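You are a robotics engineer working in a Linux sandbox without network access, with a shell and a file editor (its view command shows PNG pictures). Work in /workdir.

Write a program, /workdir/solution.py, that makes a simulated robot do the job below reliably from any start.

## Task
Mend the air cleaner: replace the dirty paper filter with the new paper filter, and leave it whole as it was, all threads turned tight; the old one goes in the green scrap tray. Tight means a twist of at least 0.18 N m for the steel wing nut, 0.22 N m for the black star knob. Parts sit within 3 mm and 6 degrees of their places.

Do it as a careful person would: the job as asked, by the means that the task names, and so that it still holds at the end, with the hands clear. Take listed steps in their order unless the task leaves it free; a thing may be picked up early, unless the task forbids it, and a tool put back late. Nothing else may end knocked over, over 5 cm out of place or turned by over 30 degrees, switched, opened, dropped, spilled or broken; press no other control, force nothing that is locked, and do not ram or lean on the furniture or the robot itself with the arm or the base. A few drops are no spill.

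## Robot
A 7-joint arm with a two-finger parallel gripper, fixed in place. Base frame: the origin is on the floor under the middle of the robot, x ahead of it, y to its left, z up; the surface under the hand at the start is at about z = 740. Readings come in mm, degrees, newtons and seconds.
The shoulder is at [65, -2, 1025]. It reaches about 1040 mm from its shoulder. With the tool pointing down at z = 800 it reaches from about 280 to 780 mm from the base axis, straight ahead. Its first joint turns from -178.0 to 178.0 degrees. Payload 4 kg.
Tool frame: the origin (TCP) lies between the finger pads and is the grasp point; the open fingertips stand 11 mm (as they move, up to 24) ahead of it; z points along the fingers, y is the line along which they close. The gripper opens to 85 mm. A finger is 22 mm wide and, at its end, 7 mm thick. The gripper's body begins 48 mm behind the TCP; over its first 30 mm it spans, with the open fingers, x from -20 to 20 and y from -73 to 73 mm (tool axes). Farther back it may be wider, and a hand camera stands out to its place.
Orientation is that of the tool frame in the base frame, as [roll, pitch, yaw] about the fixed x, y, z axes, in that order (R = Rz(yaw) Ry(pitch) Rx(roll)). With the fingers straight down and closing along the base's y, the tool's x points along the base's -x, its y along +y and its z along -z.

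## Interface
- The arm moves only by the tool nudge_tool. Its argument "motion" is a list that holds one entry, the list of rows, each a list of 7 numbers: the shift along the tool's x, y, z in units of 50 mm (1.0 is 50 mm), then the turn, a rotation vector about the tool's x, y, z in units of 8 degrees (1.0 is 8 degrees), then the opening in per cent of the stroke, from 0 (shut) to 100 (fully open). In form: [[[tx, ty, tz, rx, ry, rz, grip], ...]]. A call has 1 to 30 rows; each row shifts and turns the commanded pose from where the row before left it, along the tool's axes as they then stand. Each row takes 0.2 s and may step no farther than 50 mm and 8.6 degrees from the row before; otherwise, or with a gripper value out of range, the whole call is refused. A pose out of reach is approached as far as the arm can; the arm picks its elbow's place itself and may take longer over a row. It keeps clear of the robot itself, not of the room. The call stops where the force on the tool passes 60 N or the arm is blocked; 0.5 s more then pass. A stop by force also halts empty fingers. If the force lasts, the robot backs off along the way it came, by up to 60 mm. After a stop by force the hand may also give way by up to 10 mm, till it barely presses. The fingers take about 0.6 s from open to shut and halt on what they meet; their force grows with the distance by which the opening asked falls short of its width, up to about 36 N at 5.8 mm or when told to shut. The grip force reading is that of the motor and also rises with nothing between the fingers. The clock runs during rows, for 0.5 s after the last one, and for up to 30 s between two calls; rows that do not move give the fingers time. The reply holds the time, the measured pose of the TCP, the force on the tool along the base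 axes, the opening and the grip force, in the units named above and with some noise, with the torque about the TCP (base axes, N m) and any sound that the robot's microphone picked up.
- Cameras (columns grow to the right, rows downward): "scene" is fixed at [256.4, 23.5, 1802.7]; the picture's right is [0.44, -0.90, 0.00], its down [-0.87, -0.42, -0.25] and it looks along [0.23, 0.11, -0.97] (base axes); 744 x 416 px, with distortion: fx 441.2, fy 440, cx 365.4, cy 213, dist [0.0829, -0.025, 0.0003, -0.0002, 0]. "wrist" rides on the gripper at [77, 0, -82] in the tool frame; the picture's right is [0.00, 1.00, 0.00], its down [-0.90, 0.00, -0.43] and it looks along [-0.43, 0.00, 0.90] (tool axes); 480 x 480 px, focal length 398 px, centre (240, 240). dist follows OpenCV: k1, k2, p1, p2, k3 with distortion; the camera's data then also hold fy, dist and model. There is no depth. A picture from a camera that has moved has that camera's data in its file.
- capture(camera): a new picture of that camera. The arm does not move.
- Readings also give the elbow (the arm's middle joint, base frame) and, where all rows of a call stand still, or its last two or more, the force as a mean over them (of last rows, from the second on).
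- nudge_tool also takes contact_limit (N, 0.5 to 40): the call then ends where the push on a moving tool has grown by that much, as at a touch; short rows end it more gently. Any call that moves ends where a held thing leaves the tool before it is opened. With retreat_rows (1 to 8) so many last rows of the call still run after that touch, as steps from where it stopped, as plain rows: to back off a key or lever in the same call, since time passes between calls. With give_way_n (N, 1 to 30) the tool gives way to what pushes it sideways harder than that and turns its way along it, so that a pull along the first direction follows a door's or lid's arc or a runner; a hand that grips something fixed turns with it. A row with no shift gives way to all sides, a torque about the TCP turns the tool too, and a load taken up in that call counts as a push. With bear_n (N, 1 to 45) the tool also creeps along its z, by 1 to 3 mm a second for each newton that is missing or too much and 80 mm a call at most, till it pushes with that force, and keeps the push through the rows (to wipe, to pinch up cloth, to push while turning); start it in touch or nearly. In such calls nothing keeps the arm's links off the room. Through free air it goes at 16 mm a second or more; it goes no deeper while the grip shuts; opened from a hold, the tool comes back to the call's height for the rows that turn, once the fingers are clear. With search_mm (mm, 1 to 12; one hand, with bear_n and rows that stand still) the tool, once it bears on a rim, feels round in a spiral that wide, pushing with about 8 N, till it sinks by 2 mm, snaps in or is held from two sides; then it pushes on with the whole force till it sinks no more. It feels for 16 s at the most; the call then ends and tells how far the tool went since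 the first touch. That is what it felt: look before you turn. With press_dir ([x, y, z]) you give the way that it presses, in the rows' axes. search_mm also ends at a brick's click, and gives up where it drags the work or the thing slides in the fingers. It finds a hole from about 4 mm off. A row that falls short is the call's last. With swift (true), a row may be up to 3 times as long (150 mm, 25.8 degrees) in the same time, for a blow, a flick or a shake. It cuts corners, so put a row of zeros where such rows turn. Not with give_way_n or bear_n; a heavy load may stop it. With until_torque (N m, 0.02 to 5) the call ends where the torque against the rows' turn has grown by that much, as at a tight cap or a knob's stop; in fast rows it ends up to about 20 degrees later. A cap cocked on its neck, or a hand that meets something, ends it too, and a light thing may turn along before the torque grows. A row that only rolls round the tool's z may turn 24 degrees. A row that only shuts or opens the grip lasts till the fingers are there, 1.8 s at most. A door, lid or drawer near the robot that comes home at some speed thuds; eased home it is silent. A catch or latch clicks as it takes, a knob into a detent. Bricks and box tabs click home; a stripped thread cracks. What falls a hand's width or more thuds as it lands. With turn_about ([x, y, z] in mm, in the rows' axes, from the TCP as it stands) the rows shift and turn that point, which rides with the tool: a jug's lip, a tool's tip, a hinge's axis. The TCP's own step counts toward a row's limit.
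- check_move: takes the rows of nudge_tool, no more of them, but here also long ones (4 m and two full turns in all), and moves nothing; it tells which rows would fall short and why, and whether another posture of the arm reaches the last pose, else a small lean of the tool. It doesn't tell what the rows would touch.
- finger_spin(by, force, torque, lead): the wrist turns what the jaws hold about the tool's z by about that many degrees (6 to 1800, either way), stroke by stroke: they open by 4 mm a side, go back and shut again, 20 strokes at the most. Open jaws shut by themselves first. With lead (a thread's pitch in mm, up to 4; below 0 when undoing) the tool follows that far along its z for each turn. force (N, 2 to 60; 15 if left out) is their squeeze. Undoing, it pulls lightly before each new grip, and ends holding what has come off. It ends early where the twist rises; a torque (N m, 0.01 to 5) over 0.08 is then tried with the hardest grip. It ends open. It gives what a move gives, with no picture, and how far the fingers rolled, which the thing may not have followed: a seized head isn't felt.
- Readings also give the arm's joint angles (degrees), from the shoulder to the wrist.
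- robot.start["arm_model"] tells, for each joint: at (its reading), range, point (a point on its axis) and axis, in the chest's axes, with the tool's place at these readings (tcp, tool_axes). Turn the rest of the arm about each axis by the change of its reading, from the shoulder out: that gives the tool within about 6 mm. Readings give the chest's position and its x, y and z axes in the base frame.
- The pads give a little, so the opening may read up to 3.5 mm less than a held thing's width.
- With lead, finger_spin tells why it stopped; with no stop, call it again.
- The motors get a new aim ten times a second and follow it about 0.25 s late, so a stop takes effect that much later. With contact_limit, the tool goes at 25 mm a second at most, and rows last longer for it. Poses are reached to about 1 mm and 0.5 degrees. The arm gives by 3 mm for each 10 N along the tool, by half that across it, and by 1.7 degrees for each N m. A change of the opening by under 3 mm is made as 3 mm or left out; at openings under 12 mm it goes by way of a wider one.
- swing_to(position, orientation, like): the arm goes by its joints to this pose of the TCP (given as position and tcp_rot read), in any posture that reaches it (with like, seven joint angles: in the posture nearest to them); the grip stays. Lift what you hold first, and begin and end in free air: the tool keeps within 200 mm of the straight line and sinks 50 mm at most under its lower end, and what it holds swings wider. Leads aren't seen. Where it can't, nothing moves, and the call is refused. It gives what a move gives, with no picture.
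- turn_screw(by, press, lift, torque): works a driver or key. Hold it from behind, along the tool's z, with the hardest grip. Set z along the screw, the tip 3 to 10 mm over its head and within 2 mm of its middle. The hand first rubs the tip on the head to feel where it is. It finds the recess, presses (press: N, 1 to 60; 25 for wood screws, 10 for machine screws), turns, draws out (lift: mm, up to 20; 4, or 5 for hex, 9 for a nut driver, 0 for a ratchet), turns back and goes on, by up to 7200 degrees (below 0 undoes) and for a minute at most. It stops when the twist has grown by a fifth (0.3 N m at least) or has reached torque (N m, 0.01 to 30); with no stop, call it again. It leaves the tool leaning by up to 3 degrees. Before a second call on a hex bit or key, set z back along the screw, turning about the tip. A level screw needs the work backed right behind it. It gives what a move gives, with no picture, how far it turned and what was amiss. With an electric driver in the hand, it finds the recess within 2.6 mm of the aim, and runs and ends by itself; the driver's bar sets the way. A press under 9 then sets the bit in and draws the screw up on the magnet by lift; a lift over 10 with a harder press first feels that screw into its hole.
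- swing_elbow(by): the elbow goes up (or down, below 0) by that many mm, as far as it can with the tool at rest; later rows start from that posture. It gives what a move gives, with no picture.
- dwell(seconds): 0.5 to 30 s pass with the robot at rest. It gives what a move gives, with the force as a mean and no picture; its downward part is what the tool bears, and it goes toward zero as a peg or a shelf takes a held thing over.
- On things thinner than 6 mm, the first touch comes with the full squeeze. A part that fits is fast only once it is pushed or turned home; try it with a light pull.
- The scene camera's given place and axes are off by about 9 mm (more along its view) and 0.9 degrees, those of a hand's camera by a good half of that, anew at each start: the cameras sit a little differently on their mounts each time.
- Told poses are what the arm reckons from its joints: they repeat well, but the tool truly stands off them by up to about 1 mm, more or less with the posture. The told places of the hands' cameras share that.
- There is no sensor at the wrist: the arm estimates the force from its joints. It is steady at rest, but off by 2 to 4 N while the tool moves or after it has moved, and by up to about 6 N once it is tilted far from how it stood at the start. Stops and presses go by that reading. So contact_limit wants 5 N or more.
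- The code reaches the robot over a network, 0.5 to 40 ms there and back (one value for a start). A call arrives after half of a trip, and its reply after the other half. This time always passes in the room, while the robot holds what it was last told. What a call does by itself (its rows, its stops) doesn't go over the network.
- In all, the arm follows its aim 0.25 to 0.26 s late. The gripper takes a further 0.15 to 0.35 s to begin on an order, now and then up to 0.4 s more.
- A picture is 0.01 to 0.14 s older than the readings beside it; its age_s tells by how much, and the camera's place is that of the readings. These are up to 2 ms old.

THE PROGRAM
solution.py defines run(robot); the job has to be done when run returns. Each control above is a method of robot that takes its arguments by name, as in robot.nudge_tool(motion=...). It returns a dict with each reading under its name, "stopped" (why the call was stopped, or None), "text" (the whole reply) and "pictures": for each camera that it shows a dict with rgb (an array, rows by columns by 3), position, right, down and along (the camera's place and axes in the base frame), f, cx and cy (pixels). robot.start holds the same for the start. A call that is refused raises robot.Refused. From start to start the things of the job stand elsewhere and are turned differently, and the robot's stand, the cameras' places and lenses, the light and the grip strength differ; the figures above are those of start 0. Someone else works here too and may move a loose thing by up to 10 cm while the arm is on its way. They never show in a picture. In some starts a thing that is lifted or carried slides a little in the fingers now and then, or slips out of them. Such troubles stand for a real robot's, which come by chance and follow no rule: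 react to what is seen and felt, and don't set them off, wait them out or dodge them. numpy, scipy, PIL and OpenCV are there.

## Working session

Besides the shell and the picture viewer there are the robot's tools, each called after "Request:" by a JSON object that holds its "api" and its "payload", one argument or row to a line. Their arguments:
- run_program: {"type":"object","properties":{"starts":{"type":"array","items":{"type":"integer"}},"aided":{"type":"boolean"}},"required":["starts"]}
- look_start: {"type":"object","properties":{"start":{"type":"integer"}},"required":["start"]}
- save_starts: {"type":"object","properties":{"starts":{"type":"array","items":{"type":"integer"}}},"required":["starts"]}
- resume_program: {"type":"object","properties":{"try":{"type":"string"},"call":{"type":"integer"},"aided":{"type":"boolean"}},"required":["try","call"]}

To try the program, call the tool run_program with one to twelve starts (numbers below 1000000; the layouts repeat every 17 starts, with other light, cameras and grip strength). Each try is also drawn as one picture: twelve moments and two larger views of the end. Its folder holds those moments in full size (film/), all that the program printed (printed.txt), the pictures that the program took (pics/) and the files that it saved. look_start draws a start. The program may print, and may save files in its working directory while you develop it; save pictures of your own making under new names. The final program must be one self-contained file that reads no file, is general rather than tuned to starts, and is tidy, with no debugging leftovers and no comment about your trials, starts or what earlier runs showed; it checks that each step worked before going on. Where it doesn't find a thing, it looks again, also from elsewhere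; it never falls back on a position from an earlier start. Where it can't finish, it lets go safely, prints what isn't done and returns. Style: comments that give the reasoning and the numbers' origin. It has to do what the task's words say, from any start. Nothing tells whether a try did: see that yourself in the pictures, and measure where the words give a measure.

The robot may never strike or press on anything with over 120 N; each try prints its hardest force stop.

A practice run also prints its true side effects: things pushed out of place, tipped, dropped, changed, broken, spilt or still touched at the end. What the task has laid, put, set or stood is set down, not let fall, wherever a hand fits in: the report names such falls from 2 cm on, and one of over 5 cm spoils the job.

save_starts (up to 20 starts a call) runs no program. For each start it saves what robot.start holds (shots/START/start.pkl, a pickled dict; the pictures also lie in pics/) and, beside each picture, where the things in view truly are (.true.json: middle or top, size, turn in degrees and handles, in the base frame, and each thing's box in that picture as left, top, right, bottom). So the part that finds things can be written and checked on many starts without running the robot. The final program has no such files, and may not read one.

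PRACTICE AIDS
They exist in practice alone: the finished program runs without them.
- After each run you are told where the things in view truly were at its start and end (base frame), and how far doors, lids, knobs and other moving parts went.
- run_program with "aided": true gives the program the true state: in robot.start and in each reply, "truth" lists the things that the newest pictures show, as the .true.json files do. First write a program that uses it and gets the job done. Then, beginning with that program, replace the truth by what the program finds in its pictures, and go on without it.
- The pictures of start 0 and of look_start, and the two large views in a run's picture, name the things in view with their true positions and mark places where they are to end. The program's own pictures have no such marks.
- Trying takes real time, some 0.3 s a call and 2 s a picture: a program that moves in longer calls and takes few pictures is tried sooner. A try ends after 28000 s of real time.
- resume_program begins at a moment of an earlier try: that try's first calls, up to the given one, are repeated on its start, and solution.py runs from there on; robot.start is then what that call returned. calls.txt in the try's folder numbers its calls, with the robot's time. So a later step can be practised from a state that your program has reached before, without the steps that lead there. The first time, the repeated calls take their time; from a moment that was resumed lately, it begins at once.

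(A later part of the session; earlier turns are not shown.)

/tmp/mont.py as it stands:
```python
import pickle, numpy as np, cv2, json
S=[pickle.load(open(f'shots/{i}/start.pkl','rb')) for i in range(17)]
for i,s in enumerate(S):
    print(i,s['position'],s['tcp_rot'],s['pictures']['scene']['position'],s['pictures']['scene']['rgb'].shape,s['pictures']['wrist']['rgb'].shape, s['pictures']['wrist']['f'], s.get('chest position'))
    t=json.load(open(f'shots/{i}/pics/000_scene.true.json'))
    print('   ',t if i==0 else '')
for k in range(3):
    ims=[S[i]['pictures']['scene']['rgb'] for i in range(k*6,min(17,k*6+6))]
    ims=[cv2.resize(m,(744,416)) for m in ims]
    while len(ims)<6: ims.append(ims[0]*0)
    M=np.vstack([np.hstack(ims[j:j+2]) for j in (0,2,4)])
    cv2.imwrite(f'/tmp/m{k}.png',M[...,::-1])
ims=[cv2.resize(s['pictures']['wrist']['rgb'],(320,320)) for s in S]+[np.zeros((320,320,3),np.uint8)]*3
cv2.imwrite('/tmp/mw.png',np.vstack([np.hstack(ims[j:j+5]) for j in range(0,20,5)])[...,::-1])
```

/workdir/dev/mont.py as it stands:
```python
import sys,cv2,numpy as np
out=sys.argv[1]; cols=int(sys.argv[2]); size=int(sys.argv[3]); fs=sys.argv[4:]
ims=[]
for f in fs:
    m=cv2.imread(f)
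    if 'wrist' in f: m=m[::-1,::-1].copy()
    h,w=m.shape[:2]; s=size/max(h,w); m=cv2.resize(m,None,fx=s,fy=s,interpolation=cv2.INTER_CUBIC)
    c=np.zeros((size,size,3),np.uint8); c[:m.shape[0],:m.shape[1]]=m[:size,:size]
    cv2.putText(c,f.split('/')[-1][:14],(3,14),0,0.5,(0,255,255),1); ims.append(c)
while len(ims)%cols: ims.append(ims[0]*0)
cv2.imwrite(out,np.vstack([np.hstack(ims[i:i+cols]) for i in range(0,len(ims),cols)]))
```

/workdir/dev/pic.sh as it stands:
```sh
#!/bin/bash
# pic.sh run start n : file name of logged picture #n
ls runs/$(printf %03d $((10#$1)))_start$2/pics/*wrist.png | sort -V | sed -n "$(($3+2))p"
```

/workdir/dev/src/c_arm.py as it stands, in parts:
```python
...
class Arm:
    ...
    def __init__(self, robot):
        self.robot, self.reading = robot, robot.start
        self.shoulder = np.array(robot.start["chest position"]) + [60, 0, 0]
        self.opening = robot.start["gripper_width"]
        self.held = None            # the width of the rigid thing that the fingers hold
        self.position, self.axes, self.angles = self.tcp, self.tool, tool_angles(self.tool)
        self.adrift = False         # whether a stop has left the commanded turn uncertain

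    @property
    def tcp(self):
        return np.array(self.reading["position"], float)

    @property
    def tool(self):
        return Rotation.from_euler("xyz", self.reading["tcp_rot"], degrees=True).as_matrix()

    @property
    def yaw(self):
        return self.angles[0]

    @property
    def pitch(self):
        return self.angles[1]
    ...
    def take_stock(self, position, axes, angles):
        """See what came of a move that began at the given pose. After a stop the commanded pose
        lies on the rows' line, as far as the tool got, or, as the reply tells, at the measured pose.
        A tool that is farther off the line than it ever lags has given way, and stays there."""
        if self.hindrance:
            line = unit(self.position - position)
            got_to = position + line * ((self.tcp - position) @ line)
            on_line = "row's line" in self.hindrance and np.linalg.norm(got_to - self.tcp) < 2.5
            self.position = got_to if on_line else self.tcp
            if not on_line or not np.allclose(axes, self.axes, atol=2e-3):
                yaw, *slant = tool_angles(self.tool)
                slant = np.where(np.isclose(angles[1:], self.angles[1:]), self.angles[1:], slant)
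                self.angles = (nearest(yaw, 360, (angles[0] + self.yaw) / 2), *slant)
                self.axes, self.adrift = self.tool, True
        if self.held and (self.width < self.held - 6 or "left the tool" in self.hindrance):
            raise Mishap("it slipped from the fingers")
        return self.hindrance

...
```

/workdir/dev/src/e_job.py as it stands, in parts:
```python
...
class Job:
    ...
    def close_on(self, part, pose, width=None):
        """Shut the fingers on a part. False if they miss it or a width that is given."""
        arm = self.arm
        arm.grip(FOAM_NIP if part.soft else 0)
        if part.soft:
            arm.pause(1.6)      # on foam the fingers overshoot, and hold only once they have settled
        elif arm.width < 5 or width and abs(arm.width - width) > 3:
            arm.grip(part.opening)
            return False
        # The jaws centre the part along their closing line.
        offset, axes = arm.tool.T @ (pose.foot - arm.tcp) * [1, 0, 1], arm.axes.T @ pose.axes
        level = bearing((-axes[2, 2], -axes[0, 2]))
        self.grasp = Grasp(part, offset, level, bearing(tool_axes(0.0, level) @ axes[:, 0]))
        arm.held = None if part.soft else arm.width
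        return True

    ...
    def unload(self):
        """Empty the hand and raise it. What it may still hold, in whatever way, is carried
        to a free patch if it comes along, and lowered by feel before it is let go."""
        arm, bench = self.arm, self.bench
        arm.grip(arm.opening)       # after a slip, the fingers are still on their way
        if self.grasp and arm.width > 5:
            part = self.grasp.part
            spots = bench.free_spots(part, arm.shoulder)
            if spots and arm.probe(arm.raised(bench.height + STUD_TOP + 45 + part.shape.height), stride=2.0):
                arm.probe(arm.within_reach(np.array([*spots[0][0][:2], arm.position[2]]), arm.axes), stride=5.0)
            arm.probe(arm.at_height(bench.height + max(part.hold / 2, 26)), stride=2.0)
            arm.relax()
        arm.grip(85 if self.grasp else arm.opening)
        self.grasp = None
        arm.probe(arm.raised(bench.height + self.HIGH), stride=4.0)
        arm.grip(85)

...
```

Request:
{"api": "run_program", "payload": {
  "starts": [16,3,12,7],
  "aided": true
}}

```text
start 16: the program ran to its end; ended at 3612 s after 1432 calls; force stops 0; side effects: none; picture: runs/033_start16/film.png
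truly, at the start (base frame, mm): new paper filter middle [535.0, 309.0, 768.0], turned 57.0 degrees; red filter cover middle [650.0, 110.0, 842.0], turned -90.0 degrees; black star knob middle [650.0, 110.0, 904.0], turned -90.0 degrees; scrap top [687.0, -207.0, 744.0], turned -110.0 degrees
truly, at the end (base frame, mm): red filter cover middle [650.0, 110.0, 842.0], turned -90.0 degrees; black star knob middle [650.0, 110.0, 904.0], turned -30.0 degrees; dirty paper filter middle [686.0, -205.0, 772.0], turned -119.0 degrees
Tz 0.24 w 45.6 0.0 j7 3  n8 
  > locate scrap tray t=3609
    #364 find TRAY [685.8, -206.3, 739.4] yaw 69.6 dtool [-2.01, 0.36, 0.0] dyaw -0.0 S 0.85 T [687.0, -207.0] z740.0 y-110.0 t0
  > locate dirty filter t=3609
    #365 find DIRTY [684.9, -205.3, 743.4] yaw 331.3 dtool [0.0, -0.07, 0.0] dyaw 0.0 S 0.87 T [686.0, -205.0] z744.0 y-119.0 t0
. [572.4, 121.3, 1139.1] y-166.7 p-25 e [0.2, -0.4, -0.3] -0.1 F [-0.3, -1.5, 0.4] Tz 0.21 w 45.6 0.0 j7 -0  n10 
The air cleaner is mended.
                                                                                                                                                                                                                                                                                                                                                                                                                                                                                                                                                                                                                                                                                                                                                                                                                                                                                                                                                                                                                                                                                                                                                                                                                                                                                                                                                                                                                        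                                                                                                                                                                                                                                                                                                                                                                                                                                                                                                                                                                                                                                                        
END 3612.2

start 3: the program ran to its end; ended at 6005 s after 1831 calls; force stops 0; side effects: none; picture: runs/033_start3/film.png
truly, at the start (base frame, mm): new paper filter middle [540.0, 297.0, 768.0], turned -77.0 degrees; red filter cover middle [550.0, 160.0, 842.0], turned -90.0 degrees; black star knob middle [550.0, 160.0, 904.0], turned -90.0 degrees; scrap top [521.0, -166.0, 744.0], turned -63.0 degrees; yellow fuse middle [519.0, -357.0, 762.0], turned -90.0 degrees; green scrap tray middle [521.0, -166.0, 757.0], turned -63.0 degrees; yellow fuse middle [519.0, -399.0, 762.0], turned -90.0 degrees; blue fuse middle [581.0, -357.0, 762.0], turned -90.0 degrees; blue fuse middle [519.0, -441.0, 762.0], turned -90.0 degrees; green fuse middle [581.0, -399.0, 762.0], turned -90.0 degrees; red fuse middle [519.0, -483.0, 762.0], turned -90.0 degrees; orange fuse middle [581.0, -441.0, 762.0], turned -90.0 degrees; brown relay middle [647.0, -360.0, 765.0], turned -90.0 degrees
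truly, at the end (base frame, mm): new paper filter middle [540.0, 297.0, 768.0], turned -77.0 degrees; yellow foam sleeve middle [550.0, 160.0, 820.0], turned -90.0 degrees; grey filter retainer middle [550.0, 160.0, 853.0], turned -90.0 degrees; red filter cover middle [371.0, 240.0, 792.0], turned -70.0 degrees; steel wing nut middle [523.0, 131.0, 753.0], turned 142.0 degrees; black star knob middle [628.0, 44.0, 755.0], turned 4.0 degrees; dirty paper filter middle [550.0, 160.0, 818.0], turned -90.0 degrees; scrap top [521.0, -166.0, 744.0], turned -63.0 degrees; yellow fuse middle [519.0, -357.0, 762.0], turned -90.0 degrees; blue fuse middle [581.0, -357.0, 762.0], turned -90.0 degrees; yellow fuse middle [519.0, -399.0, 762.0], turned -90.0 degrees; green fuse middle [581.0, -399.0, 762.0], turned -90.0 degrees; brown relay middle [647.0, -360.0, 765.0], turned -90.0 degrees; blue fuse middle [519.0, -441.0, 762.0], turned -90.0 degrees; orange fuse middle [581.0, -441.0, 762.0], turned -90.0 degrees; wooden fuse holder middle [585.0, -420.0, 749.0], turned -90.0 degrees
    ~~~~~~~~~^^^^^^^^^^^^^^^^^^
  File "solution.py", line 789, in move
    stopped = self.follow(here + way * np.arange(1, count + 1)[:30, None] / count, **limits)
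  File "solution.py", line 1789, in _logged_follow
    finally: _moved(arm, poses, **k)
             ~~~~~~^^^^^^^^^^^^^^^^^
  File "solution.py", line 1780, in _moved
    if arm.reading['clock'] > _CAP: raise SystemError('time cap')
                                    ^^^^^^^^^^^^^^^^^^^^^^^^^^^^^
SystemError: time cap

                                                                                                                                                                                                                                                                                                                                                                                                                                                                                                                                                                                                                                                                                                                                                                                                                                                                                                                                                                                                                                                                                                                                                                                                                                                                                                                                                                                                                                                                                                                                                                                                                                                                                                                                                                                                                                                                                                                                                                                                                                                                                
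END 6004.5

start 12: the program ran to its end; ended at 2391 s after 1172 calls; force stops 0; side effects: none; picture: runs/033_start12/film.png
truly, at the start (base frame, mm): new paper filter middle [516.0, 384.0, 768.0], turned -41.0 degrees; red filter cover middle [550.0, 210.0, 842.0], turned -90.0 degrees; black star knob middle [550.0, 210.0, 904.0], turned -90.0 degrees
truly, at the end (base frame, mm): red filter cover middle [550.0, 211.0, 842.0], turned -90.0 degrees; black star knob middle [550.0, 210.0, 904.0], turned 168.0 degrees; dirty paper filter middle [483.0, -90.0, 772.0], turned -125.0 degrees; scrap top [482.0, -91.0, 744.0], turned -115.0 degrees; air cleaner leaflet middle [807.0, 103.0, 873.0], turned -98.0 degrees
] Tz 0.1 w 45.5 0.0 j7 2  n8 
  > locate scrap tray t=2389
    #261 find TRAY [483.6, -91.0, 739.8] yaw 64.6 dtool [-0.21, -0.17, -0.0] dyaw -0.0 S 1.00 T [482.0, -91.0] z740.0 y-115.0 t0
  > locate dirty filter t=2389
    #262 find DIRTY [482.7, -90.1, 743.8] yaw 324.8 dtool [-0.18, -0.18, 0.0] dyaw -0.0 S 0.93 T [483.0, -90.0] z744.0 y-125.0 t0
. [572.7, 122.3, 1139.8] y-166.6 p-25 e [0.5, 0.7, -0.0] -0.1 F [-1.2, 2.4, -3.3] Tz 0.06 w 45.5 0.0 j7 -2  n8 
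The air cleaner is mended.
                                                                                                                                                                                                                                                                                                                                                                                                                                                                                                                                                                                                                                                                                                                                                                                                                                                                                                                                                                                                                                                                                                                                                                                                                                                                                                                                                                                                                                                                                                                                                                                                                                                                                                                                                                                                                                                                                                                                                                                                                                                                                
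END 2391.4

start 7: the program ran to its end; ended at 1574 s after 615 calls; force stops 0; side effects: none; picture: runs/033_start7/film.png
truly, at the start (base frame, mm): new paper filter middle [377.0, 141.0, 768.0], turned 67.0 degrees; red filter cover middle [550.0, 110.0, 842.0], turned -90.0 degrees; black star knob middle [550.0, 110.0, 904.0], turned -90.0 degrees; scrap top [460.0, -127.0, 744.0], turned -116.0 degrees; green scrap tray middle [460.0, -127.0, 757.0], turned -116.0 degrees; yellow fuse middle [519.0, -407.0, 762.0], turned -90.0 degrees; yellow fuse middle [519.0, -449.0, 762.0], turned -90.0 degrees; blue fuse middle [581.0, -407.0, 762.0], turned -90.0 degrees; blue fuse middle [519.0, -491.0, 762.0], turned -90.0 degrees; green fuse middle [581.0, -449.0, 762.0], turned -90.0 degrees
truly, at the end (base frame, mm): new paper filter middle [377.0, 141.0, 768.0], turned 67.0 degrees; yellow foam sleeve middle [550.0, 110.0, 820.0], turned -90.0 degrees; grey filter retainer middle [550.0, 110.0, 853.0], turned -90.0 degrees; red filter cover middle [370.0, 300.0, 792.0], turned -58.0 degrees; steel wing nut middle [533.0, 146.0, 752.0], turned 52.0 degrees; black star knob middle [498.0, 250.0, 750.0], turned -121.0 degrees; scrap top [460.0, -127.0, 744.0], turned -116.0 degrees; yellow fuse middle [519.0, -449.0, 762.0], turned -90.0 degrees; green fuse middle [581.0, -449.0, 762.0], turned -90.0 degrees; blue fuse middle [519.0, -491.0, 762.0], turned -90.0 degrees; yellow fuse middle [519.0, -407.0, 762.0], turned -90.0 degrees; orange fuse middle [581.0, -491.0, 762.0], turned -90.0 degrees; blue fuse middle [581.0, -407.0, 762.0], turned -90.0 degrees; red fuse middle [519.0, -533.0, 762.0], turned -90.0 degrees; green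 fuse middle [581.0, -533.0, 762.0], turned -90.0 degrees; grey relay middle [647.0, -470.0, 765.0], turned -90.0 degrees
5, -0.6] -0.0 F [-1.2, -0.3, -1.4] Tz 0.01 w 84.3 0.0 j7 -131  n12 co=6.0 
  . [539.8, -450.3, 1004.2] y-358.2 p0 e [-0.2, -0.3, -0.6] -0.0 F [-1.2, -0.3, -1.4] Tz 0.0 w 84.3 0.1 j7 -131  n1 
Stopped: the wing nut is lost. Not done: take off the wing nut; take off the retainer; take off the foam sleeve; scrap the dirty filter; fit the new filter; fit the foam sleeve; fit the retainer; fit the wing nut; fit the cover; fit the star knob; see that the dirty filter is still in the tray.
                                                                                                                                                                                                                                                                                                                                                                                                                                                                                                                                                                                                                                                                                                                                                                                                                                                                                                                                                                                                                                                                                                                                                                                                                                                                                                                                                                                                                                                                                                                                                                                                                                                                                                                                                                                                                                                              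                                                                                                                                                                                                                  
END 1573.9
```

```bash
cd /workdir; for s in 16 12 3 7; do echo "== $s"; awk '/DROP/{p=1} p' runs/033_start$s/printed.txt | grep "DROP\|went wrong\|> fetch_out\|> right\|triangulate.*S 0\.[6-9]\|Stopped" | sed 's/^ *//' | sed 's/triangulate \(\w*\) at \[[^]]*\] -> \[[^]]*\]/tri \1/' | cut -c1-125 | head -24; done
```

```text
== 16
DROP star knob 62 250 H[14.8, -19.8, 96.8] t43 y135.0
To take off the star knob went wrong: it slipped from the fingers.
#36 tri KNOB mid [643.7, 38.2, 753.5] lean 44 way -75 S 0.90 7s T [644.0, 38.0] z732.0 y135.0 t43
> fetch_out star knob  t=335
DROP wing nut 55 221 H[12.8, 5.5, 100.3] t21 y109.0
To take off the wing nut went wrong: it slipped from the fingers.
#82 tri NUT mid [601.1, 74.5, 750.3] lean 21 way 174 S 0.86 31s T [601.0, 75.0] z738.0 y109.0 t21
> fetch_out wing nut  t=848
To take off the wing nut went wrong: the wing nut could not be gripped where it lies.
#108 tri NUT mid [600.6, 76.8, 747.9] lean 1 way 151 S 0.87 30s T [601.0, 77.0] z740.0 y75.0 t0
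> fetch_out wing nut  t=1106
To take off the wing nut went wrong: the wing nut could not be gripped where it lies.
#134 tri NUT mid [599.2, 80.8, 748.3] lean 2 way 64 S 0.85 25s T [600.0, 81.0] z740.0 y50.0 t0
> fetch_out wing nut  t=1351
To take off the wing nut went wrong: the wing nut could not be gripped where it lies.
#160 tri NUT mid [600.0, 81.8, 748.7] lean 9 way -151 S 0.84 25s T [600.0, 82.0] z738.0 y47.0 t8
> fetch_out wing nut  t=1598
To take off the wing nut went wrong: the wing nut could not be gripped where it lies.
#190 tri NUT mid [598.9, 82.5, 748.0] lean 1 way 52 S 0.83 23s T [599.0, 82.0] z740.0 y48.0 t0
> fetch_out wing nut  t=1878
To take off the wing nut went wrong: the wing nut could not be gripped where it lies.
#216 tri NUT mid [599.5, 82.3, 747.9] lean 3 way -172 S 0.85 23s T [599.0, 82.0] z740.0 y60.0 t0
> fetch_out wing nut  t=2126
To take off the wing nut went wrong: the wing nut could not be gripped where it lies.
== 12
DROP star knob 47 244 H[7.6, -19.5, 94.9] t90 y37.0
To take off the star knob went wrong: it slipped from the fingers.
#44 tri KNOB mid [546.4, 155.5, 759.3] lean 89 way -56 S 0.64 7s T [546.0, 157.0] z738.0 y37.0 t90
#48 tri KNOB mid [546.6, 155.8, 759.7] lean 89 way -54 S 0.80 7s T [546.0, 157.0] z738.0 y37.0 t90
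> fetch_out star knob  t=405
DROP wing nut 65 302 H[10.6, -12.4, 101.6] t28 y-151.0
To take off the wing nut went wrong: it slipped from the fingers.
#103 tri NUT mid [596.7, 158.3, 750.2] lean 30 way 0 S 0.89 23s T [596.0, 159.0] z734.0 y-151.0 t28
> fetch_out wing nut  t=997
To take off the wing nut went wrong: it slipped from the fingers.
#108 tri NUT mid [601.9, 147.1, 745.8] lean 132 way -7 S 0.90 22s T [601.0, 147.0] z735.0 y-98.0 t130
> right wing nut  t=1117
To fit the star knob went wrong: the star knob could not be picked up.
#190 tri KNOB mid [400.4, 193.8, 754.4] lean 62 way -83 S 0.70 7s T [400.0, 189.0] z733.0 y-174.0 t90
> right star knob  t=1797
To fit the star knob went wrong: the star knob could not be picked up.
#215 tri KNOB mid [571.8, 59.5, 750.6] lean 178 way -79 S 0.88 9s T [572.0, 60.0] z740.0 y-173.0 t180
> right star knob  t=1974
To fit the star knob went wrong: the star knob could not be picked up.
#241 tri KNOB mid [601.6, 65.1, 756.8] lean 120 way 96 S 0.69 8s T [601.0, 65.0] z740.0 y7.0 t90
> right star knob  t=2131
== 3
DROP star knob 45 296 H[56.2, 31.2, 75.6] t180 y155.0
To take off the star knob went wrong: it slipped from the fingers.
#23 tri KNOB mid [563.0, 59.9, 750.8] lean 179 way 155 S 0.84 11s T [563.0, 60.0] z740.0 y155.0 t180
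> right star knob  t=267
DROP wing nut 46 230 H[1.0, 1.0, 105.6] t0 y142.0
To take off the wing nut went wrong: it slipped from the fingers.
#78 tri NUT mid [522.1, 131.1, 753.9] lean 5 way -133 S 0.72 31s T [523.0, 131.0] z745.0 y142.0 t0
> fetch_out wing nut  t=867
To take off the wing nut went wrong: something was in the hand's way.
#112 tri NUT mid [522.5, 131.7, 753.9] lean 10 way -134 S 0.64 32s T [523.0, 131.0] z745.0 y142.0 t0
> fetch_out wing nut  t=1724
To take off the wing nut went wrong: something was in the hand's way.
#210 tri NUT mid [522.3, 131.5, 754.5] lean 8 way -116 S 0.64 22s T [523.0, 131.0] z745.0 y142.0 t0
#256 tri NUT mid [669.0, -361.5, 757.1] lean 110 way 179 S 0.60 21s 
> fetch_out wing nut  t=2663
To take off the wing nut went wrong: something was in the hand's way.
#304 tri NUT mid [522.7, 131.6, 753.7] lean 9 way -129 S 0.65 22s T [523.0, 131.0] z745.0 y142.0 t0
> fetch_out wing nut  t=3599
To take off the wing nut went wrong: something was in the hand's way.
#390 tri NUT mid [522.1, 131.3, 754.2] lean 7 way -103 S 0.65 21s T [523.0, 131.0] z745.0 y142.0 t0
> fetch_out wing nut  t=4355
To take off the wing nut went wrong: the wing nut could not be gripped where it lies.
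#480 tri NUT mid [522.3, 131.1, 754.7] lean 8 way -138 S 0.65 21s T [523.0, 131.0] z745.0 y142.0 t0
> fetch_out wing nut  t=5238
== 7
DROP star knob 50 291 H[5.8, 5.4, 102.2] t3 y166.0
To take off the star knob went wrong: it slipped from the fingers.
#52 tri KNOB mid [563.4, 64.0, 755.7] lean 5 way -85 S 0.81 7s T [563.0, 64.0] z745.0 y166.0 t3
> fetch_out star knob  t=442
DROP wing nut 61 119 H[-7.9, 1.9, 114.1] t97 y52.0
To take off the wing nut went wrong: it slipped from the fingers.
Stopped: the wing nut is lost. Not done: take off the wing nut; take off the retainer; take off the foam sleeve; scrap the di
```

```bash
cd /workdir; grep -A11 "> fetch_out wing nut" runs/033_start16/printed.txt | grep -v "unload\|recover" | cut -c1-150 | sed -n 1,56p; grep -A8 "> right star knob" runs/033_start12/printed.txt | cut -c1-140 | head -12
```

```text
  > fetch_out wing nut  t=848
    . [569.4, 39.2, 960.1] y-310.6 p0 e [-0.1, -0.5, 0.1] 0.1 F [1.0, 0.6, -0.4] Tz 0.2 w 50.3 0.0 j7 -133  n1 
    . [590.3, 39.5, 960.0] y-285.0 p25 e [-0.3, -0.3, -0.0] 0.0 F [-0.9, 0.9, 0.6] Tz -0.02 w 50.3 0.1 j7 -87  n5 
    . [590.0, 39.5, 830.9] y-285.0 p25 e [-0.6, -0.3, 0.3] -0.0 F [1.3, 0.3, 0.9] Tz 0.32 w 50.3 0.2 j7 -80  n26 co=6.0 
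    . [597.3, 65.4, 773.5] y-285.0 p25 e [-0.2, -0.1, -0.1] -0.0 F [1.7, -0.2, 0.7] Tz 0.3 w 50.7 0.0 j7 -78  n28 co=6.0 STOP in row 27: the force on 
    . [598.2, 65.4, 773.1] y-285.0 p25 e [0.7, -0.3, -0.1] -0.2 F [-1.1, -0.5, 0.8] Tz 0.04 w 50.3 0.1 j7 -78  n3 co=6.0 STOP in row 3: the force on t
    . [597.7, 65.7, 772.8] y-285.0 p25 e [0.2, 0.0, -0.4] 0.1 F [0.7, 0.0, -0.4] Tz 0.05 w 3.1 32.4 j7 -78  n1 
    . [596.8, 64.6, 773.5] y-285.0 p25 e [-0.7, -1.1, 0.3] -0.1 F [0.6, -1.3, 2.7] Tz 0.05 w 48.8 0.2 j7 -78  n1 
To take off the wing nut went wrong: the wing nut could not be gripped where it lies.
    . [596.7, 64.9, 773.6] y-285.0 p25 e [-0.8, -0.8, 0.4] -0.1 F [0.3, -1.1, 3.1] Tz 0.07 w 48.4 0.0 j7 -78  n1 
--
  > fetch_out wing nut  t=1106
    . [596.8, 64.4, 960.1] y-308.2 p0 e [0.0, -0.2, 0.1] 0.2 F [1.3, 1.3, 0.0] Tz 0.21 w 50.3 0.1 j7 -132  n1 
    . [564.0, 41.0, 960.0] y-315.0 p35 e [-0.5, 0.2, -0.0] -0.2 F [-0.1, -1.1, 0.1] Tz 0.17 w 50.3 0.0 j7 -94  n5 
    . [564.8, 41.2, 824.4] y-315.0 p35 e [0.3, 0.4, 0.3] -0.1 F [0.6, -1.1, 2.0] Tz 0.29 w 50.3 0.1 j7 -71  n28 co=6.0 
    . [592.5, 66.9, 768.5] y-315.0 p35 e [-0.4, -2.3, 1.7] -0.5 F [-2.5, -4.1, 4.1] Tz -0.02 w 50.7 1.7 j7 -68  n29 co=6.0 
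    . [590.0, 69.4, 772.1] y-315.0 p35 e [-2.9, 0.2, 5.3] 0.5 F [-6.8, -1.8, 11.9] Tz 0.26 w 3.5 32.0 j7 -68  n1 
    . [590.4, 68.9, 772.0] y-315.0 p35 e [-2.5, -0.3, 5.2] 0.6 F [1.0, -0.1, 0.4] Tz 0.21 w 48.0 0.1 j7 -67  n1 
To take off the wing nut went wrong: the wing nut could not be gripped where it lies.
    . [590.5, 68.9, 772.1] y-315.0 p35 e [-2.4, -0.3, 5.3] 0.6 F [1.0, -0.1, 0.5] Tz 0.22 w 48.0 0.1 j7 -67  n1 
    . [590.4, 69.0, 772.0] y-315.0 p35 e [-2.5, -0.2, 5.2] 0.6 F [1.0, -0.1, 0.5] Tz 0.22 w 48.0 0.0 j7 -67  n1 
--
  > fetch_out wing nut  t=1351
    . [590.3, 69.0, 960.1] y-307.6 p0 e [-0.1, 0.1, 0.1] 0.0 F [2.1, 0.6, -0.2] Tz 0.24 w 51.1 0.1 j7 -132  n1 
    . [563.3, 45.1, 960.1] y-315.0 p35 e [0.0, 0.2, 0.1] -0.0 F [0.4, -0.5, 0.6] Tz 0.05 w 51.1 0.1 j7 -94  n5 
    . [563.7, 44.5, 825.0] y-315.0 p35 e [0.4, -0.4, 0.5] -0.1 F [-0.1, -0.3, -0.5] Tz -0.02 w 51.1 0.0 j7 -70  n28 co=6.0 
    . [590.1, 72.2, 770.4] y-315.0 p35 e [-0.0, 0.4, 0.2] -0.1 F [-1.3, 0.5, 1.7] Tz 0.0 w 51.1 0.0 j7 -66  n29 co=6.0 STOP in row 29: the force on th
    . [590.5, 71.9, 770.4] y-315.0 p35 e [0.4, 0.1, 0.2] -0.2 F [-1.0, -0.2, 1.5] Tz -0.03 w 51.1 0.0 j7 -66  n2 co=6.0 STOP in row 2: the force on th
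    . [589.9, 71.2, 772.2] y-315.0 p35 e [-0.2, -0.6, 2.0] 0.1 F [-3.2, -1.5, 6.9] Tz -0.06 w 3.1 31.8 j7 -66  n1 
    . [589.7, 70.9, 772.3] y-315.0 p35 e [-0.4, -0.9, 2.1] 0.0 F [1.7, 0.6, 0.5] Tz -0.06 w 48.4 0.0 j7 -66  n1 
To take off the wing nut went wrong: the wing nut could not be gripped where it lies.
    . [589.7, 70.9, 772.2] y-315.0 p35 e [-0.4, -0.9, 2.0] 0.0 F [1.7, 0.5, 0.6] Tz -0.05 w 48.4 0.0 j7 -66  n1 
--
  > fetch_out wing nut  t=1598
    . [589.9, 70.9, 959.9] y-307.4 p0 e [0.2, -0.0, -0.1] 0.3 F [1.6, 0.5, 1.4] Tz 0.09 w 51.1 0.0 j7 -132  n1 
    . [564.1, 46.4, 960.6] y-315.0 p35 e [0.2, 0.4, 0.6] 0.1 F [0.5, -1.5, 1.0] Tz 0.05 w 51.1 0.0 j7 -95  n5 
    . [563.7, 46.0, 824.3] y-315.0 p35 e [-0.2, 0.0, 0.5] 0.1 F [-0.3, 0.0, 1.4] Tz 0.14 w 51.1 0.0 j7 -71  n28 co=6.0 
    . [590.7, 71.7, 770.8] y-315.0 p35 e [0.5, -0.5, -0.0] -0.1 F [-2.0, -0.8, 2.3] Tz -0.04 w 51.5 0.5 j7 -68  n28 co=6.0 STOP in row 28: the force o
    . [590.4, 72.6, 771.0] y-315.0 p35 e [0.2, 0.3, 0.3] -0.2 F [-0.2, 0.3, 1.7] Tz 0.06 w 51.1 0.3 j7 -68  n3 co=6.0 STOP in row 3: the force on the 
    . [589.5, 72.0, 772.2] y-315.0 p35 e [-0.7, -0.3, 1.5] 0.1 F [-2.3, -2.2, 4.4] Tz 0.25 w 3.1 32.2 j7 -68  n1 
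    . [589.2, 71.8, 771.7] y-315.0 p35 e [-1.0, -0.5, 1.0] -0.0 F [0.3, -0.1, 0.5] Tz 0.25 w 48.4 0.1 j7 -68  n1 
To take off the wing nut went wrong: the wing nut could not be gripped where it lies.
    . [589.3, 71.8, 771.9] y-315.0 p35 e [-0.9, -0.5, 1.2] -0.0 F [0.4, -0.1, 0.5] Tz 0.25 w 48.4 0.1 j7 -68  n1 
--
  > fetch_out wing nut  t=1878
    . [589.2, 71.7, 959.4] y-307.3 p0 e [0.0, -0.1, -0.6] 0.2 F [0.2, 0.3, -0.2] Tz 0.27 w 50.3 0.1 j7 -133  n1 
    . [573.9, 38.3, 960.4] y-300.0 p35 e [0.5, -0.1, 0.4] 0.1 F [1.0, 0.9, 0.4] Tz 0.05 w 50.3 0.1 j7 -88  n5 
    . [573.8, 38.3, 824.2] y-300.0 p35 e [0.3, -0.0, -0.0] -0.0 F [-1.0, 0.9, 1.5] Tz 0.14 w 50.3 0.0 j7 -74  n28 co=6.0 
    . [592.0, 69.8, 773.5] y-300.0 p35 e [0.6, 0.4, 0.5] -0.1 F [-1.0, -0.2, 0.9] Tz -0.08 w 50.3 0.2 j7 -72  n29 co=6.0 STOP in row 29: the force on 
    . [592.4, 69.6, 773.3] y-300.0 p35 e [1.0, 0.1, 0.4] -0.2 F [-0.2, -0.3, 1.5] Tz -0.05 w 50.3 0.1 j7 -72  n4 co=6.0 STOP in row 4: the force on th
    . [591.5, 69.3, 772.3] y-300.0 p35 e [0.1, -0.2, -0.6] 0.0 F [0.7, -0.7, -0.7] Tz 0.09 w 3.1 31.7 j7 -72  n1 
    . [591.4, 69.5, 772.8] y-300.0 p35 e [-0.0, 0.0, -0.1] 0.0 F [-0.5, 0.4, 1.2] Tz 0.11 w 48.0 0.1 j7 -72  n1 
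To take off the wing nut went wrong: the wing nut could not be gripped where it lies.
    . [591.2, 69.5, 772.8] y-300.0 p35 e [-0.2, 0.0, -0.1] -0.0 F [-0.5, 0.3, 1.7] Tz 0.1 w 48.0 0.0 j7 -72  n1 
--
  > fetch_out wing nut  t=2126
  > right star knob  t=1797
    . [400.2, 190.0, 961.2] y-285.8 p0 e [0.2, 0.0, 0.4] 0.1 F [-0.2, 1.0, -1.8] Tz 0.15 w 45.5 0.0 j7 -125  n1 
    . [402.8, 183.0, 1005.4] y-263.2 p35 e [1.0, 0.1, 0.6] 0.3 F [0.8, 0.5, 0.8] Tz 0.06 w 45.5 0.2 j7 -62  n6 
    . [401.8, 182.6, 857.4] y-263.2 p35 e [0.0, -0.3, -0.0] 0.2 F [1.5, 1.2, -0.8] Tz 0.35 w 45.5 0.0 j7 -37  n30 co=6.0 
    . [401.7, 182.9, 808.2] y-263.2 p35 e [-0.1, 0.1, -0.1] 0.2 F [-0.1, 1.3, 0.0] Tz 0.2 w 45.5 0.0 j7 -28  n10 co=6.0 
    . [402.1, 183.4, 768.5] y-263.2 p35 e [0.3, 0.5, 0.2] 0.3 F [0.8, 1.0, -0.8] Tz 0.17 w 45.5 0.0 j7 -20  n16 co=6.0 
    . [402.0, 183.4, 768.6] y-263.2 p35 e [0.2, 0.5, 0.3] 0.3 F [1.1, 1.1, -0.8] Tz 0.19 w 34.1 38.3 j7 -20  n1 
    > park t=1822
      . [401.8, 182.4, 960.7] y-263.2 p35 e [0.0, -0.5, 0.3] 0.3 F [0.8, 1.0, 0.5] Tz 0.14 w 34.1 38.7 j7 -55 H[3.2, 0.1, 14.5] t90 y-174.0 
--
  > right star knob  t=1974
    . [572.5, 60.1, 960.3] y-308.3 p0 e [-0.3, 0.1, -0.5] 0.0 F [1.1, 0.8, -1.4] Tz 0.11 w 48.0 0.0 j7 -124  n1 
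```

```bash
cd /workdir; python dev/mont.py /tmp/m.png 4 480 $(for n in 134 135 136 137; do dev/pic.sh 33 16 $n; done)
```

```text
(no output)
```

View /tmp/m.png

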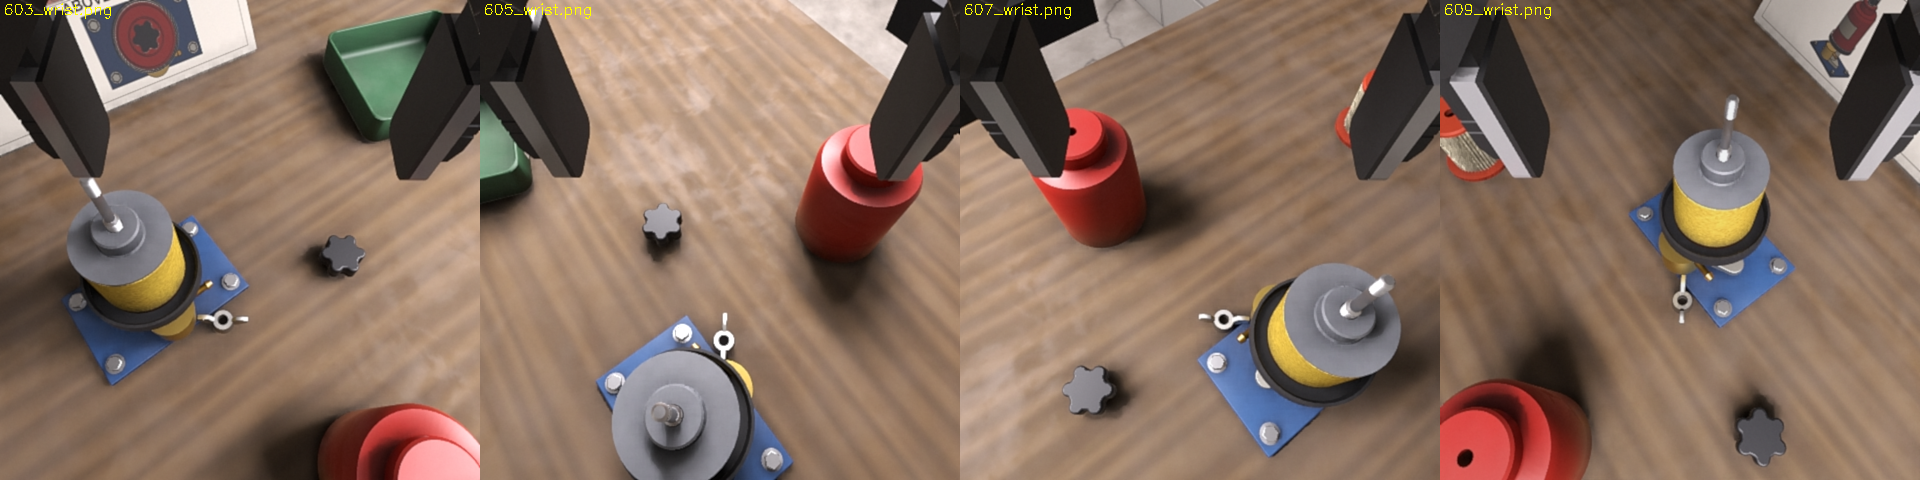

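```bash
cd /workdir; python - <<'E'
def edit(p,*pairs):
    s=open(p).read()
    for old,new in pairs:
        assert s.count(old)==1,old; s=s.replace(old,new)
    open(p,'w').write(s)
edit('dev/src/c_arm.py',
 ('''    @property
    def hindrance(self):''','''    @property
    def empty(self):
        """The thinnest thing to be held, a wing of the nut, reads 3 mm."""
        return self.width < 2

    @property
    def hindrance(self):'''),
 ('''(self.width < self.held - 6 or "left''','''(self.empty or self.width < self.held - 6 or "left'''))
edit('dev/src/e_job.py',
 ('elif arm.width < 5 or width','elif arm.empty or width'),
 ('if self.grasp and arm.width > 5:','if self.grasp and not arm.empty:'))
E
dev/build.sh final; awk 'length>120{print FILENAME": "FNR": "length}' solution.py; sed -n 256,515p dev/src/a_vision.py
```

```text
1725 dev/final.py
solution.py: 1662: 121


# ---------------------------------------------------------------- pictures

@dataclass
class Pose:
    """Where a shape stands: the middle of its foot, its turn about its own axis, and the
    tilt of that axis as a rotation vector. `score` is the share of its edges that showed."""
    foot: np.ndarray
    yaw: float = 0.0
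    tilt: tuple = (0.0, 0.0, 0.0)
    score: float = 0.0

    @classmethod
    def of(cls, foot, axes):
        tilt = np.array([*polar(bearing((axes[2, 2], np.hypot(*axes[:2, 2]))), bearing(axes[:, 2]) + 90), 0])
        return cls(foot, bearing(rotation(tilt).T @ axes[:, 0]), tilt)

    @cached_property
    def axes(self):
        return rotation(self.tilt) @ rotation([0, 0, self.yaw])

    @property
    def lean(self):
        return float(np.linalg.norm(self.tilt))

    def to_base(self, points):
        return points @ self.axes.T + self.foot

    def to_own(self, points):
        return (points - self.foot) @ self.axes


class Camera:
    """What is learnt about the wrist camera during a run."""

    def __init__(self):
        self.mount = np.zeros(6)    # its true shift and turn from the told place, in its own axes
        self.margin = 7.0           # how well the fingers' place in the picture is known
        self.wood = None            # the bench's chroma, against which the colour cast is taken out


class Picture:
    def __init__(self, reading, camera):
        data = reading["pictures"]["wrist"]
        self.camera = camera
        self.rgb = np.asarray(data["rgb"], np.float32)
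        self.smooth = cv2.GaussianBlur(self.rgb, (0, 0), 0.8)
        self.size = np.array(self.rgb.shape[1::-1])
        self.focal, self.centre = data["f"], np.array([data["cx"], data["cy"]]) - 0.5
        self.told_eye = np.array(data["position"], float)
        self.told_axes = np.array([data["right"], data["down"], data["along"]], float).T
        self.tcp = np.array(reading["position"], float)
        self.tool = Rotation.from_euler("xyz", reading["tcp_rot"], degrees=True).as_matrix()
        self.opening = reading["gripper_width"]
        self.covered = self.finger_mask()

    @property
    def eye(self):
        return self.told_eye + self.told_axes @ self.camera.mount[:3]

    def project(self, points):
        local = (points - self.eye) @ (self.told_axes @ rotation(self.camera.mount[3:]))
        return local[..., :2] / np.maximum(local[..., 2:], 1.0) * self.focal + self.centre

    def hull(self, points):
        mask = np.zeros(self.rgb.shape[:2], np.uint8)
        pixels = np.clip(self.project(points), -5000, 5000).astype(np.int32)
        return cv2.fillConvexPoly(mask, cv2.convexHull(pixels), 1) > 0

    def finger_mask(self):
        """Each finger as two boxes, pad and links; the picture's border counts as covered too."""
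        mask = np.ones(self.rgb.shape[:2], bool)
        mask[3:-3, 3:-3] = False
        half, tip, m = self.opening / 2, fingertip(self.opening), self.camera.margin
        boxes = [((-11 - m, 11 + m), (half - m, half + 14 + m), (tip + m, tip - 40)),
                 ((-18 - m, 18 + m), (half + 5 - m, 80), (tip - 24 + m, -45))]
        for side in (-1, 1):
            for xs, ys, zs in boxes:
                corners = np.array([(x, side * y, z) for x in xs for y in ys for z in zs])
                mask |= self.hull(corners @ self.tool.T + self.tcp)
        return mask

    def hide(self, shape, pose):
        """Count a held part as covered, with room for it to have slid."""
        cloud = pose.to_base(1.1 * shape.cloud)
        self.covered |= self.hull(np.vstack([cloud, cloud - 10 * UP]))

    def index(self, pixels):
        """Rows and columns of the pixels; what lies outside lands on the covered border."""
        whole = np.clip(np.rint(pixels), 0, self.size - 1).astype(int)
        return whole[..., 1], whole[..., 0]

    @cached_property
    def chroma(self):
        """log(red / green) and log(blue / green), which a shadow leaves nearly unchanged."""
        logs = np.log(cv2.GaussianBlur(self.rgb, (0, 0), 1.5) + 4)
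        return logs[..., ::2] - logs[..., 1:2]

    @cached_property
    def colours(self):
        """Against the wood, red parts read about (0.8, 0), the dirty filter (0.05, 0.15), the foam (0, -1),
        the tray (-0.5, -0.05) and anything grey (-0.2, 0.18); the limits lie about half way."""
        red, blue = np.moveaxis(self.chroma - self.camera.wood, -1, 0)
        green = (red < -0.28) & (red + blue < -0.25)
        return {"red": red > 0.25,
                "dull": red < 0.25,
                "yellow": (blue < -0.35) & (abs(red) < 0.25),
                "green": green,
                "grey": (blue - red > 0.16) & (blue < 0.45) & ~green,
                "wood": (abs(blue - red) < 0.2) & (abs(blue + red) < 0.14)}

    @cached_property
    def gradient(self):
        return [cv2.Sobel(self.smooth, cv2.CV_32F, *order) / 8 for order in ((1, 0), (0, 1))]

    @cached_property
    def grain(self):
        """The slope that counts as an edge: well over the median, which is noise and wood grain."""
        return max(2.5, 2.5 * float(np.median(np.linalg.norm(self.gradient[0][::4, ::4], axis=2))))

    @cached_property
    def edge_maps(self):
        """For eight directions of the normal: how clear an edge lies within two pixels."""
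        dx, dy = self.gradient
        xx, xy, yy = (dx * dx).sum(2), (dx * dy).sum(2), (dy * dy).sum(2)
        slopes = [np.sqrt(np.maximum(c * c * xx + 2 * c * s * xy + s * s * yy, 0))
                  for c, s in polar(1, np.arange(8) * 22.5).astype(np.float32)]
        maps = []
        for k in range(8):
            excess = np.maximum(slopes[k] - 1.5 * slopes[k - 4] - self.grain / 2, 0)
            clear = cv2.dilate(excess / (excess + 2 * self.grain), np.ones((3, 3), np.uint8))
            maps.append(np.where(self.covered, 0.2, cv2.GaussianBlur(clear, (0, 0), 0.8)))
        return np.array(maps, np.float32)

    def drawn(self, shape, pose):
        """The shape's visible edge points, their pixels and their normals in the picture."""
        rows = shape.edges(pose.to_own(self.eye))
        pixels = self.project(pose.to_base(rows[:, :3]))
        along = unit(self.project(pose.to_base(rows[:, :3] + 0.1 * rows[:, 3:])) - pixels)
        return rows[:, :3], pixels, along[:, ::-1] * [-1, 1]

    def match(self, shape, pose, reach):
        """For each edge point, the best edge within `reach` pixels along its normal:
        points, edge pixels, normals, weights (0 where there is none)."""
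        points, pixels, normals = self.drawn(shape, pose)
        free = ~self.covered[self.index(pixels)]
        points, pixels, normals = points[free], pixels[free], normals[free]
        if not len(points):
            return points, pixels, normals, np.zeros(0)
        steps = np.arange(-reach - 0.5, reach + 0.6, 0.5)
        probes = (pixels[:, None] + normals[:, None] * steps[:, None]).astype(np.float32)
        dx, dy = (cv2.remap(g, probes, None, cv2.INTER_CUBIC) for g in self.gradient)
        nx, ny = normals.T[:, :, None, None]
        across = np.linalg.norm(dx * nx + dy * ny, axis=2)
        along = np.linalg.norm(dx * ny - dy * nx, axis=2)[:, 1:-1]
        before, slope, after = across[:, :-2], across[:, 1:-1], across[:, 2:]
        peak = (slope >= before) & (slope > after) & (slope > self.grain) & (slope > 1.4 * along)
        strength = peak * slope / (slope + 3 * self.grain)
        chosen = np.arange(len(points)), np.argmax(strength * np.exp(-0.5 * (steps[1:-1] / reach) ** 2), 1)
        bend = np.minimum(before - 2 * slope + after, -1e-6)[chosen]
        shift = steps[1:-1][chosen[1]] + peak[chosen] * 0.25 * (before - after)[chosen] / bend
        return points, pixels + normals * shift[:, None], normals, strength[chosen]

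    def score(self, shape, pose):
        """The share of the shape's edge points that have an edge within about a pixel, less if
        the colour is wrong. Hidden points count a little, so a mere corner cannot score well."""
        weights = self.match(shape, pose, 1.0)[3]
        hidden = len(shape.edges(pose.to_own(self.eye))) - len(weights)
        share = (weights > 0).sum() / max(len(weights) + 0.3 * hidden, 1)
        return float(share * min(1.0, self.coloured(shape, pose)[0] / 0.5))

    def coloured(self, shape, pose, offsets=np.zeros((1, 3))):
        """The share of the shape's skin that has its colour, for each offset of the pose."""
        skin = pose.to_base(shape.skin[shape.seen(shape.skin, pose.to_own(self.eye))])
        if not shape.colour or not len(skin):
            return np.ones(len(offsets))
        where = self.index(self.project(skin + offsets[:, None]))
        return np.where(self.covered[where], 0.25, self.colours[shape.colour][where]).mean(1)

    def likeness(self, shape, pose, offsets):
        """A quick, coarse score for each offset of the pose."""
        scores, colour = np.zeros(len(offsets)), self.coloured(shape, pose, offsets)
        likely = colour > 0.35
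        if likely.any():
            points, _, normals = self.drawn(shape, pose)
            bins = np.rint(np.arctan2(normals[:, 1], normals[:, 0]) * 8 / np.pi).astype(int) % 8
            where = self.index(self.project(pose.to_base(points) + offsets[likely, None]))
            scores[likely] = self.edge_maps[(bins, *where)].sum(1) / max(len(bins), 1) * np.sqrt(colour[likely])
        return scores

    def search(self, shape, around, reach, yaws=None):
        """The likeliest upright poses of the shape within `reach` of a pose, best first.
        The area is cut into tiles, within which the shape is seen from much the same side."""
        if yaws is None:
            yaws = around.yaw + np.arange(0, max(shape.period, 1), 7.5)
        half = min(reach, 25)
        step = 2.5 * np.linalg.norm(around.foot + shape.height * UP - self.eye) / self.focal
        offsets, found = grid(half, min(step, 3.0)), []
        for middle in around.foot + grid(reach - half, 2 * half):
            if (abs(self.project(middle + shape.height / 2 * UP) - self.centre) > 0.6 * self.size).any():
                continue
            for yaw in yaws:
                scores = self.likeness(shape, Pose(middle, yaw), offsets)
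                if not scores.any():
                    break
                found.append(Pose(middle + offsets[np.argmax(scores)], yaw, score=scores.max()))
        return sorted(found, key=lambda pose: -pose.score)

    def refine(self, shape, pose, height=0.01, sideways=5.0):
        """Fit the pose to the edges. The arguments say how far it may be off in height and sideways."""
        def posed(x):
            return [(self, shape, Pose(pose.foot + x[:3], pose.yaw + x[3], pose.tilt))]
        x = fit(posed, np.zeros(4), [sideways, sideways, height, 10 if shape.period else 0.01])
        fitted = posed(x)[0][2]
        fitted.score = self.score(shape, fitted)
        return fitted

    def find(self, shape, around, reach, yaws=None, **freedom):
        """The best fitting pose near `around`; its score tells whether it is the real thing."""
        fits = [self.refine(shape, pose, **freedom) for pose in self.search(shape, around, reach, yaws)[:3]]
        return best([Pose(around.foot, around.yaw), *fits])


def fit(posed, start, spread, reaches=(4, 3, 2, 1.5)):
    """Robust Gauss-Newton fit of parameters x, where posed(x) lists (picture, shape, pose).
    `spread` is how far each parameter is expected to lie from `start`."""
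    x, prior = np.array(start, float), 0.25 / np.square(spread)
    for reach in reaches:
        matches = [picture.match(shape, pose, reach) for picture, shape, pose in posed(x)]
        strength = np.concatenate([match[3] for match in matches])

        def misses(values):
            return np.concatenate([
                ((picture.project(pose.to_base(points)) - pixels) * normals).sum(1)
                for (picture, _, pose), (points, pixels, normals, _) in zip(posed(values), matches)])

        first = misses(x)
        slopes = np.array([(misses(x + 0.01 * e) - first) / 0.01 for e in np.eye(len(x))]).T
        step = np.zeros(len(x))
        for _ in range(4):
            weights = strength / (1 + (2.5 * (first + slopes @ step) / reach) ** 2)
            step = -np.linalg.solve(slopes.T @ (weights[:, None] * slopes) + np.diag(prior),
                                    slopes.T @ (weights * first) + prior * (x - start))
        x = x + step
    posed(x)
    return x


def attitudes(shape, most):
    """Yaws and tilts up to a lean of `most`, so close that any edge is within 3 mm of one."""
    step = np.clip(np.degrees(6 / np.hypot(shape.radius, shape.height / 2)), 7, 20)
    for lean in np.linspace(0, most, round(most / step) + 1):
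        for way in np.linspace(0, 360, max(1, round(360 * np.sin(np.radians(lean)) / step)), endpoint=False):
            for yaw in np.arange(0, max(shape.period, 1), step):
                yield yaw, (*polar(lean, way), 0.0)


def triangulate(pictures, shape, place, offsets, most):
    """The pose, in any attitude, that best fits pictures from several sides.
```

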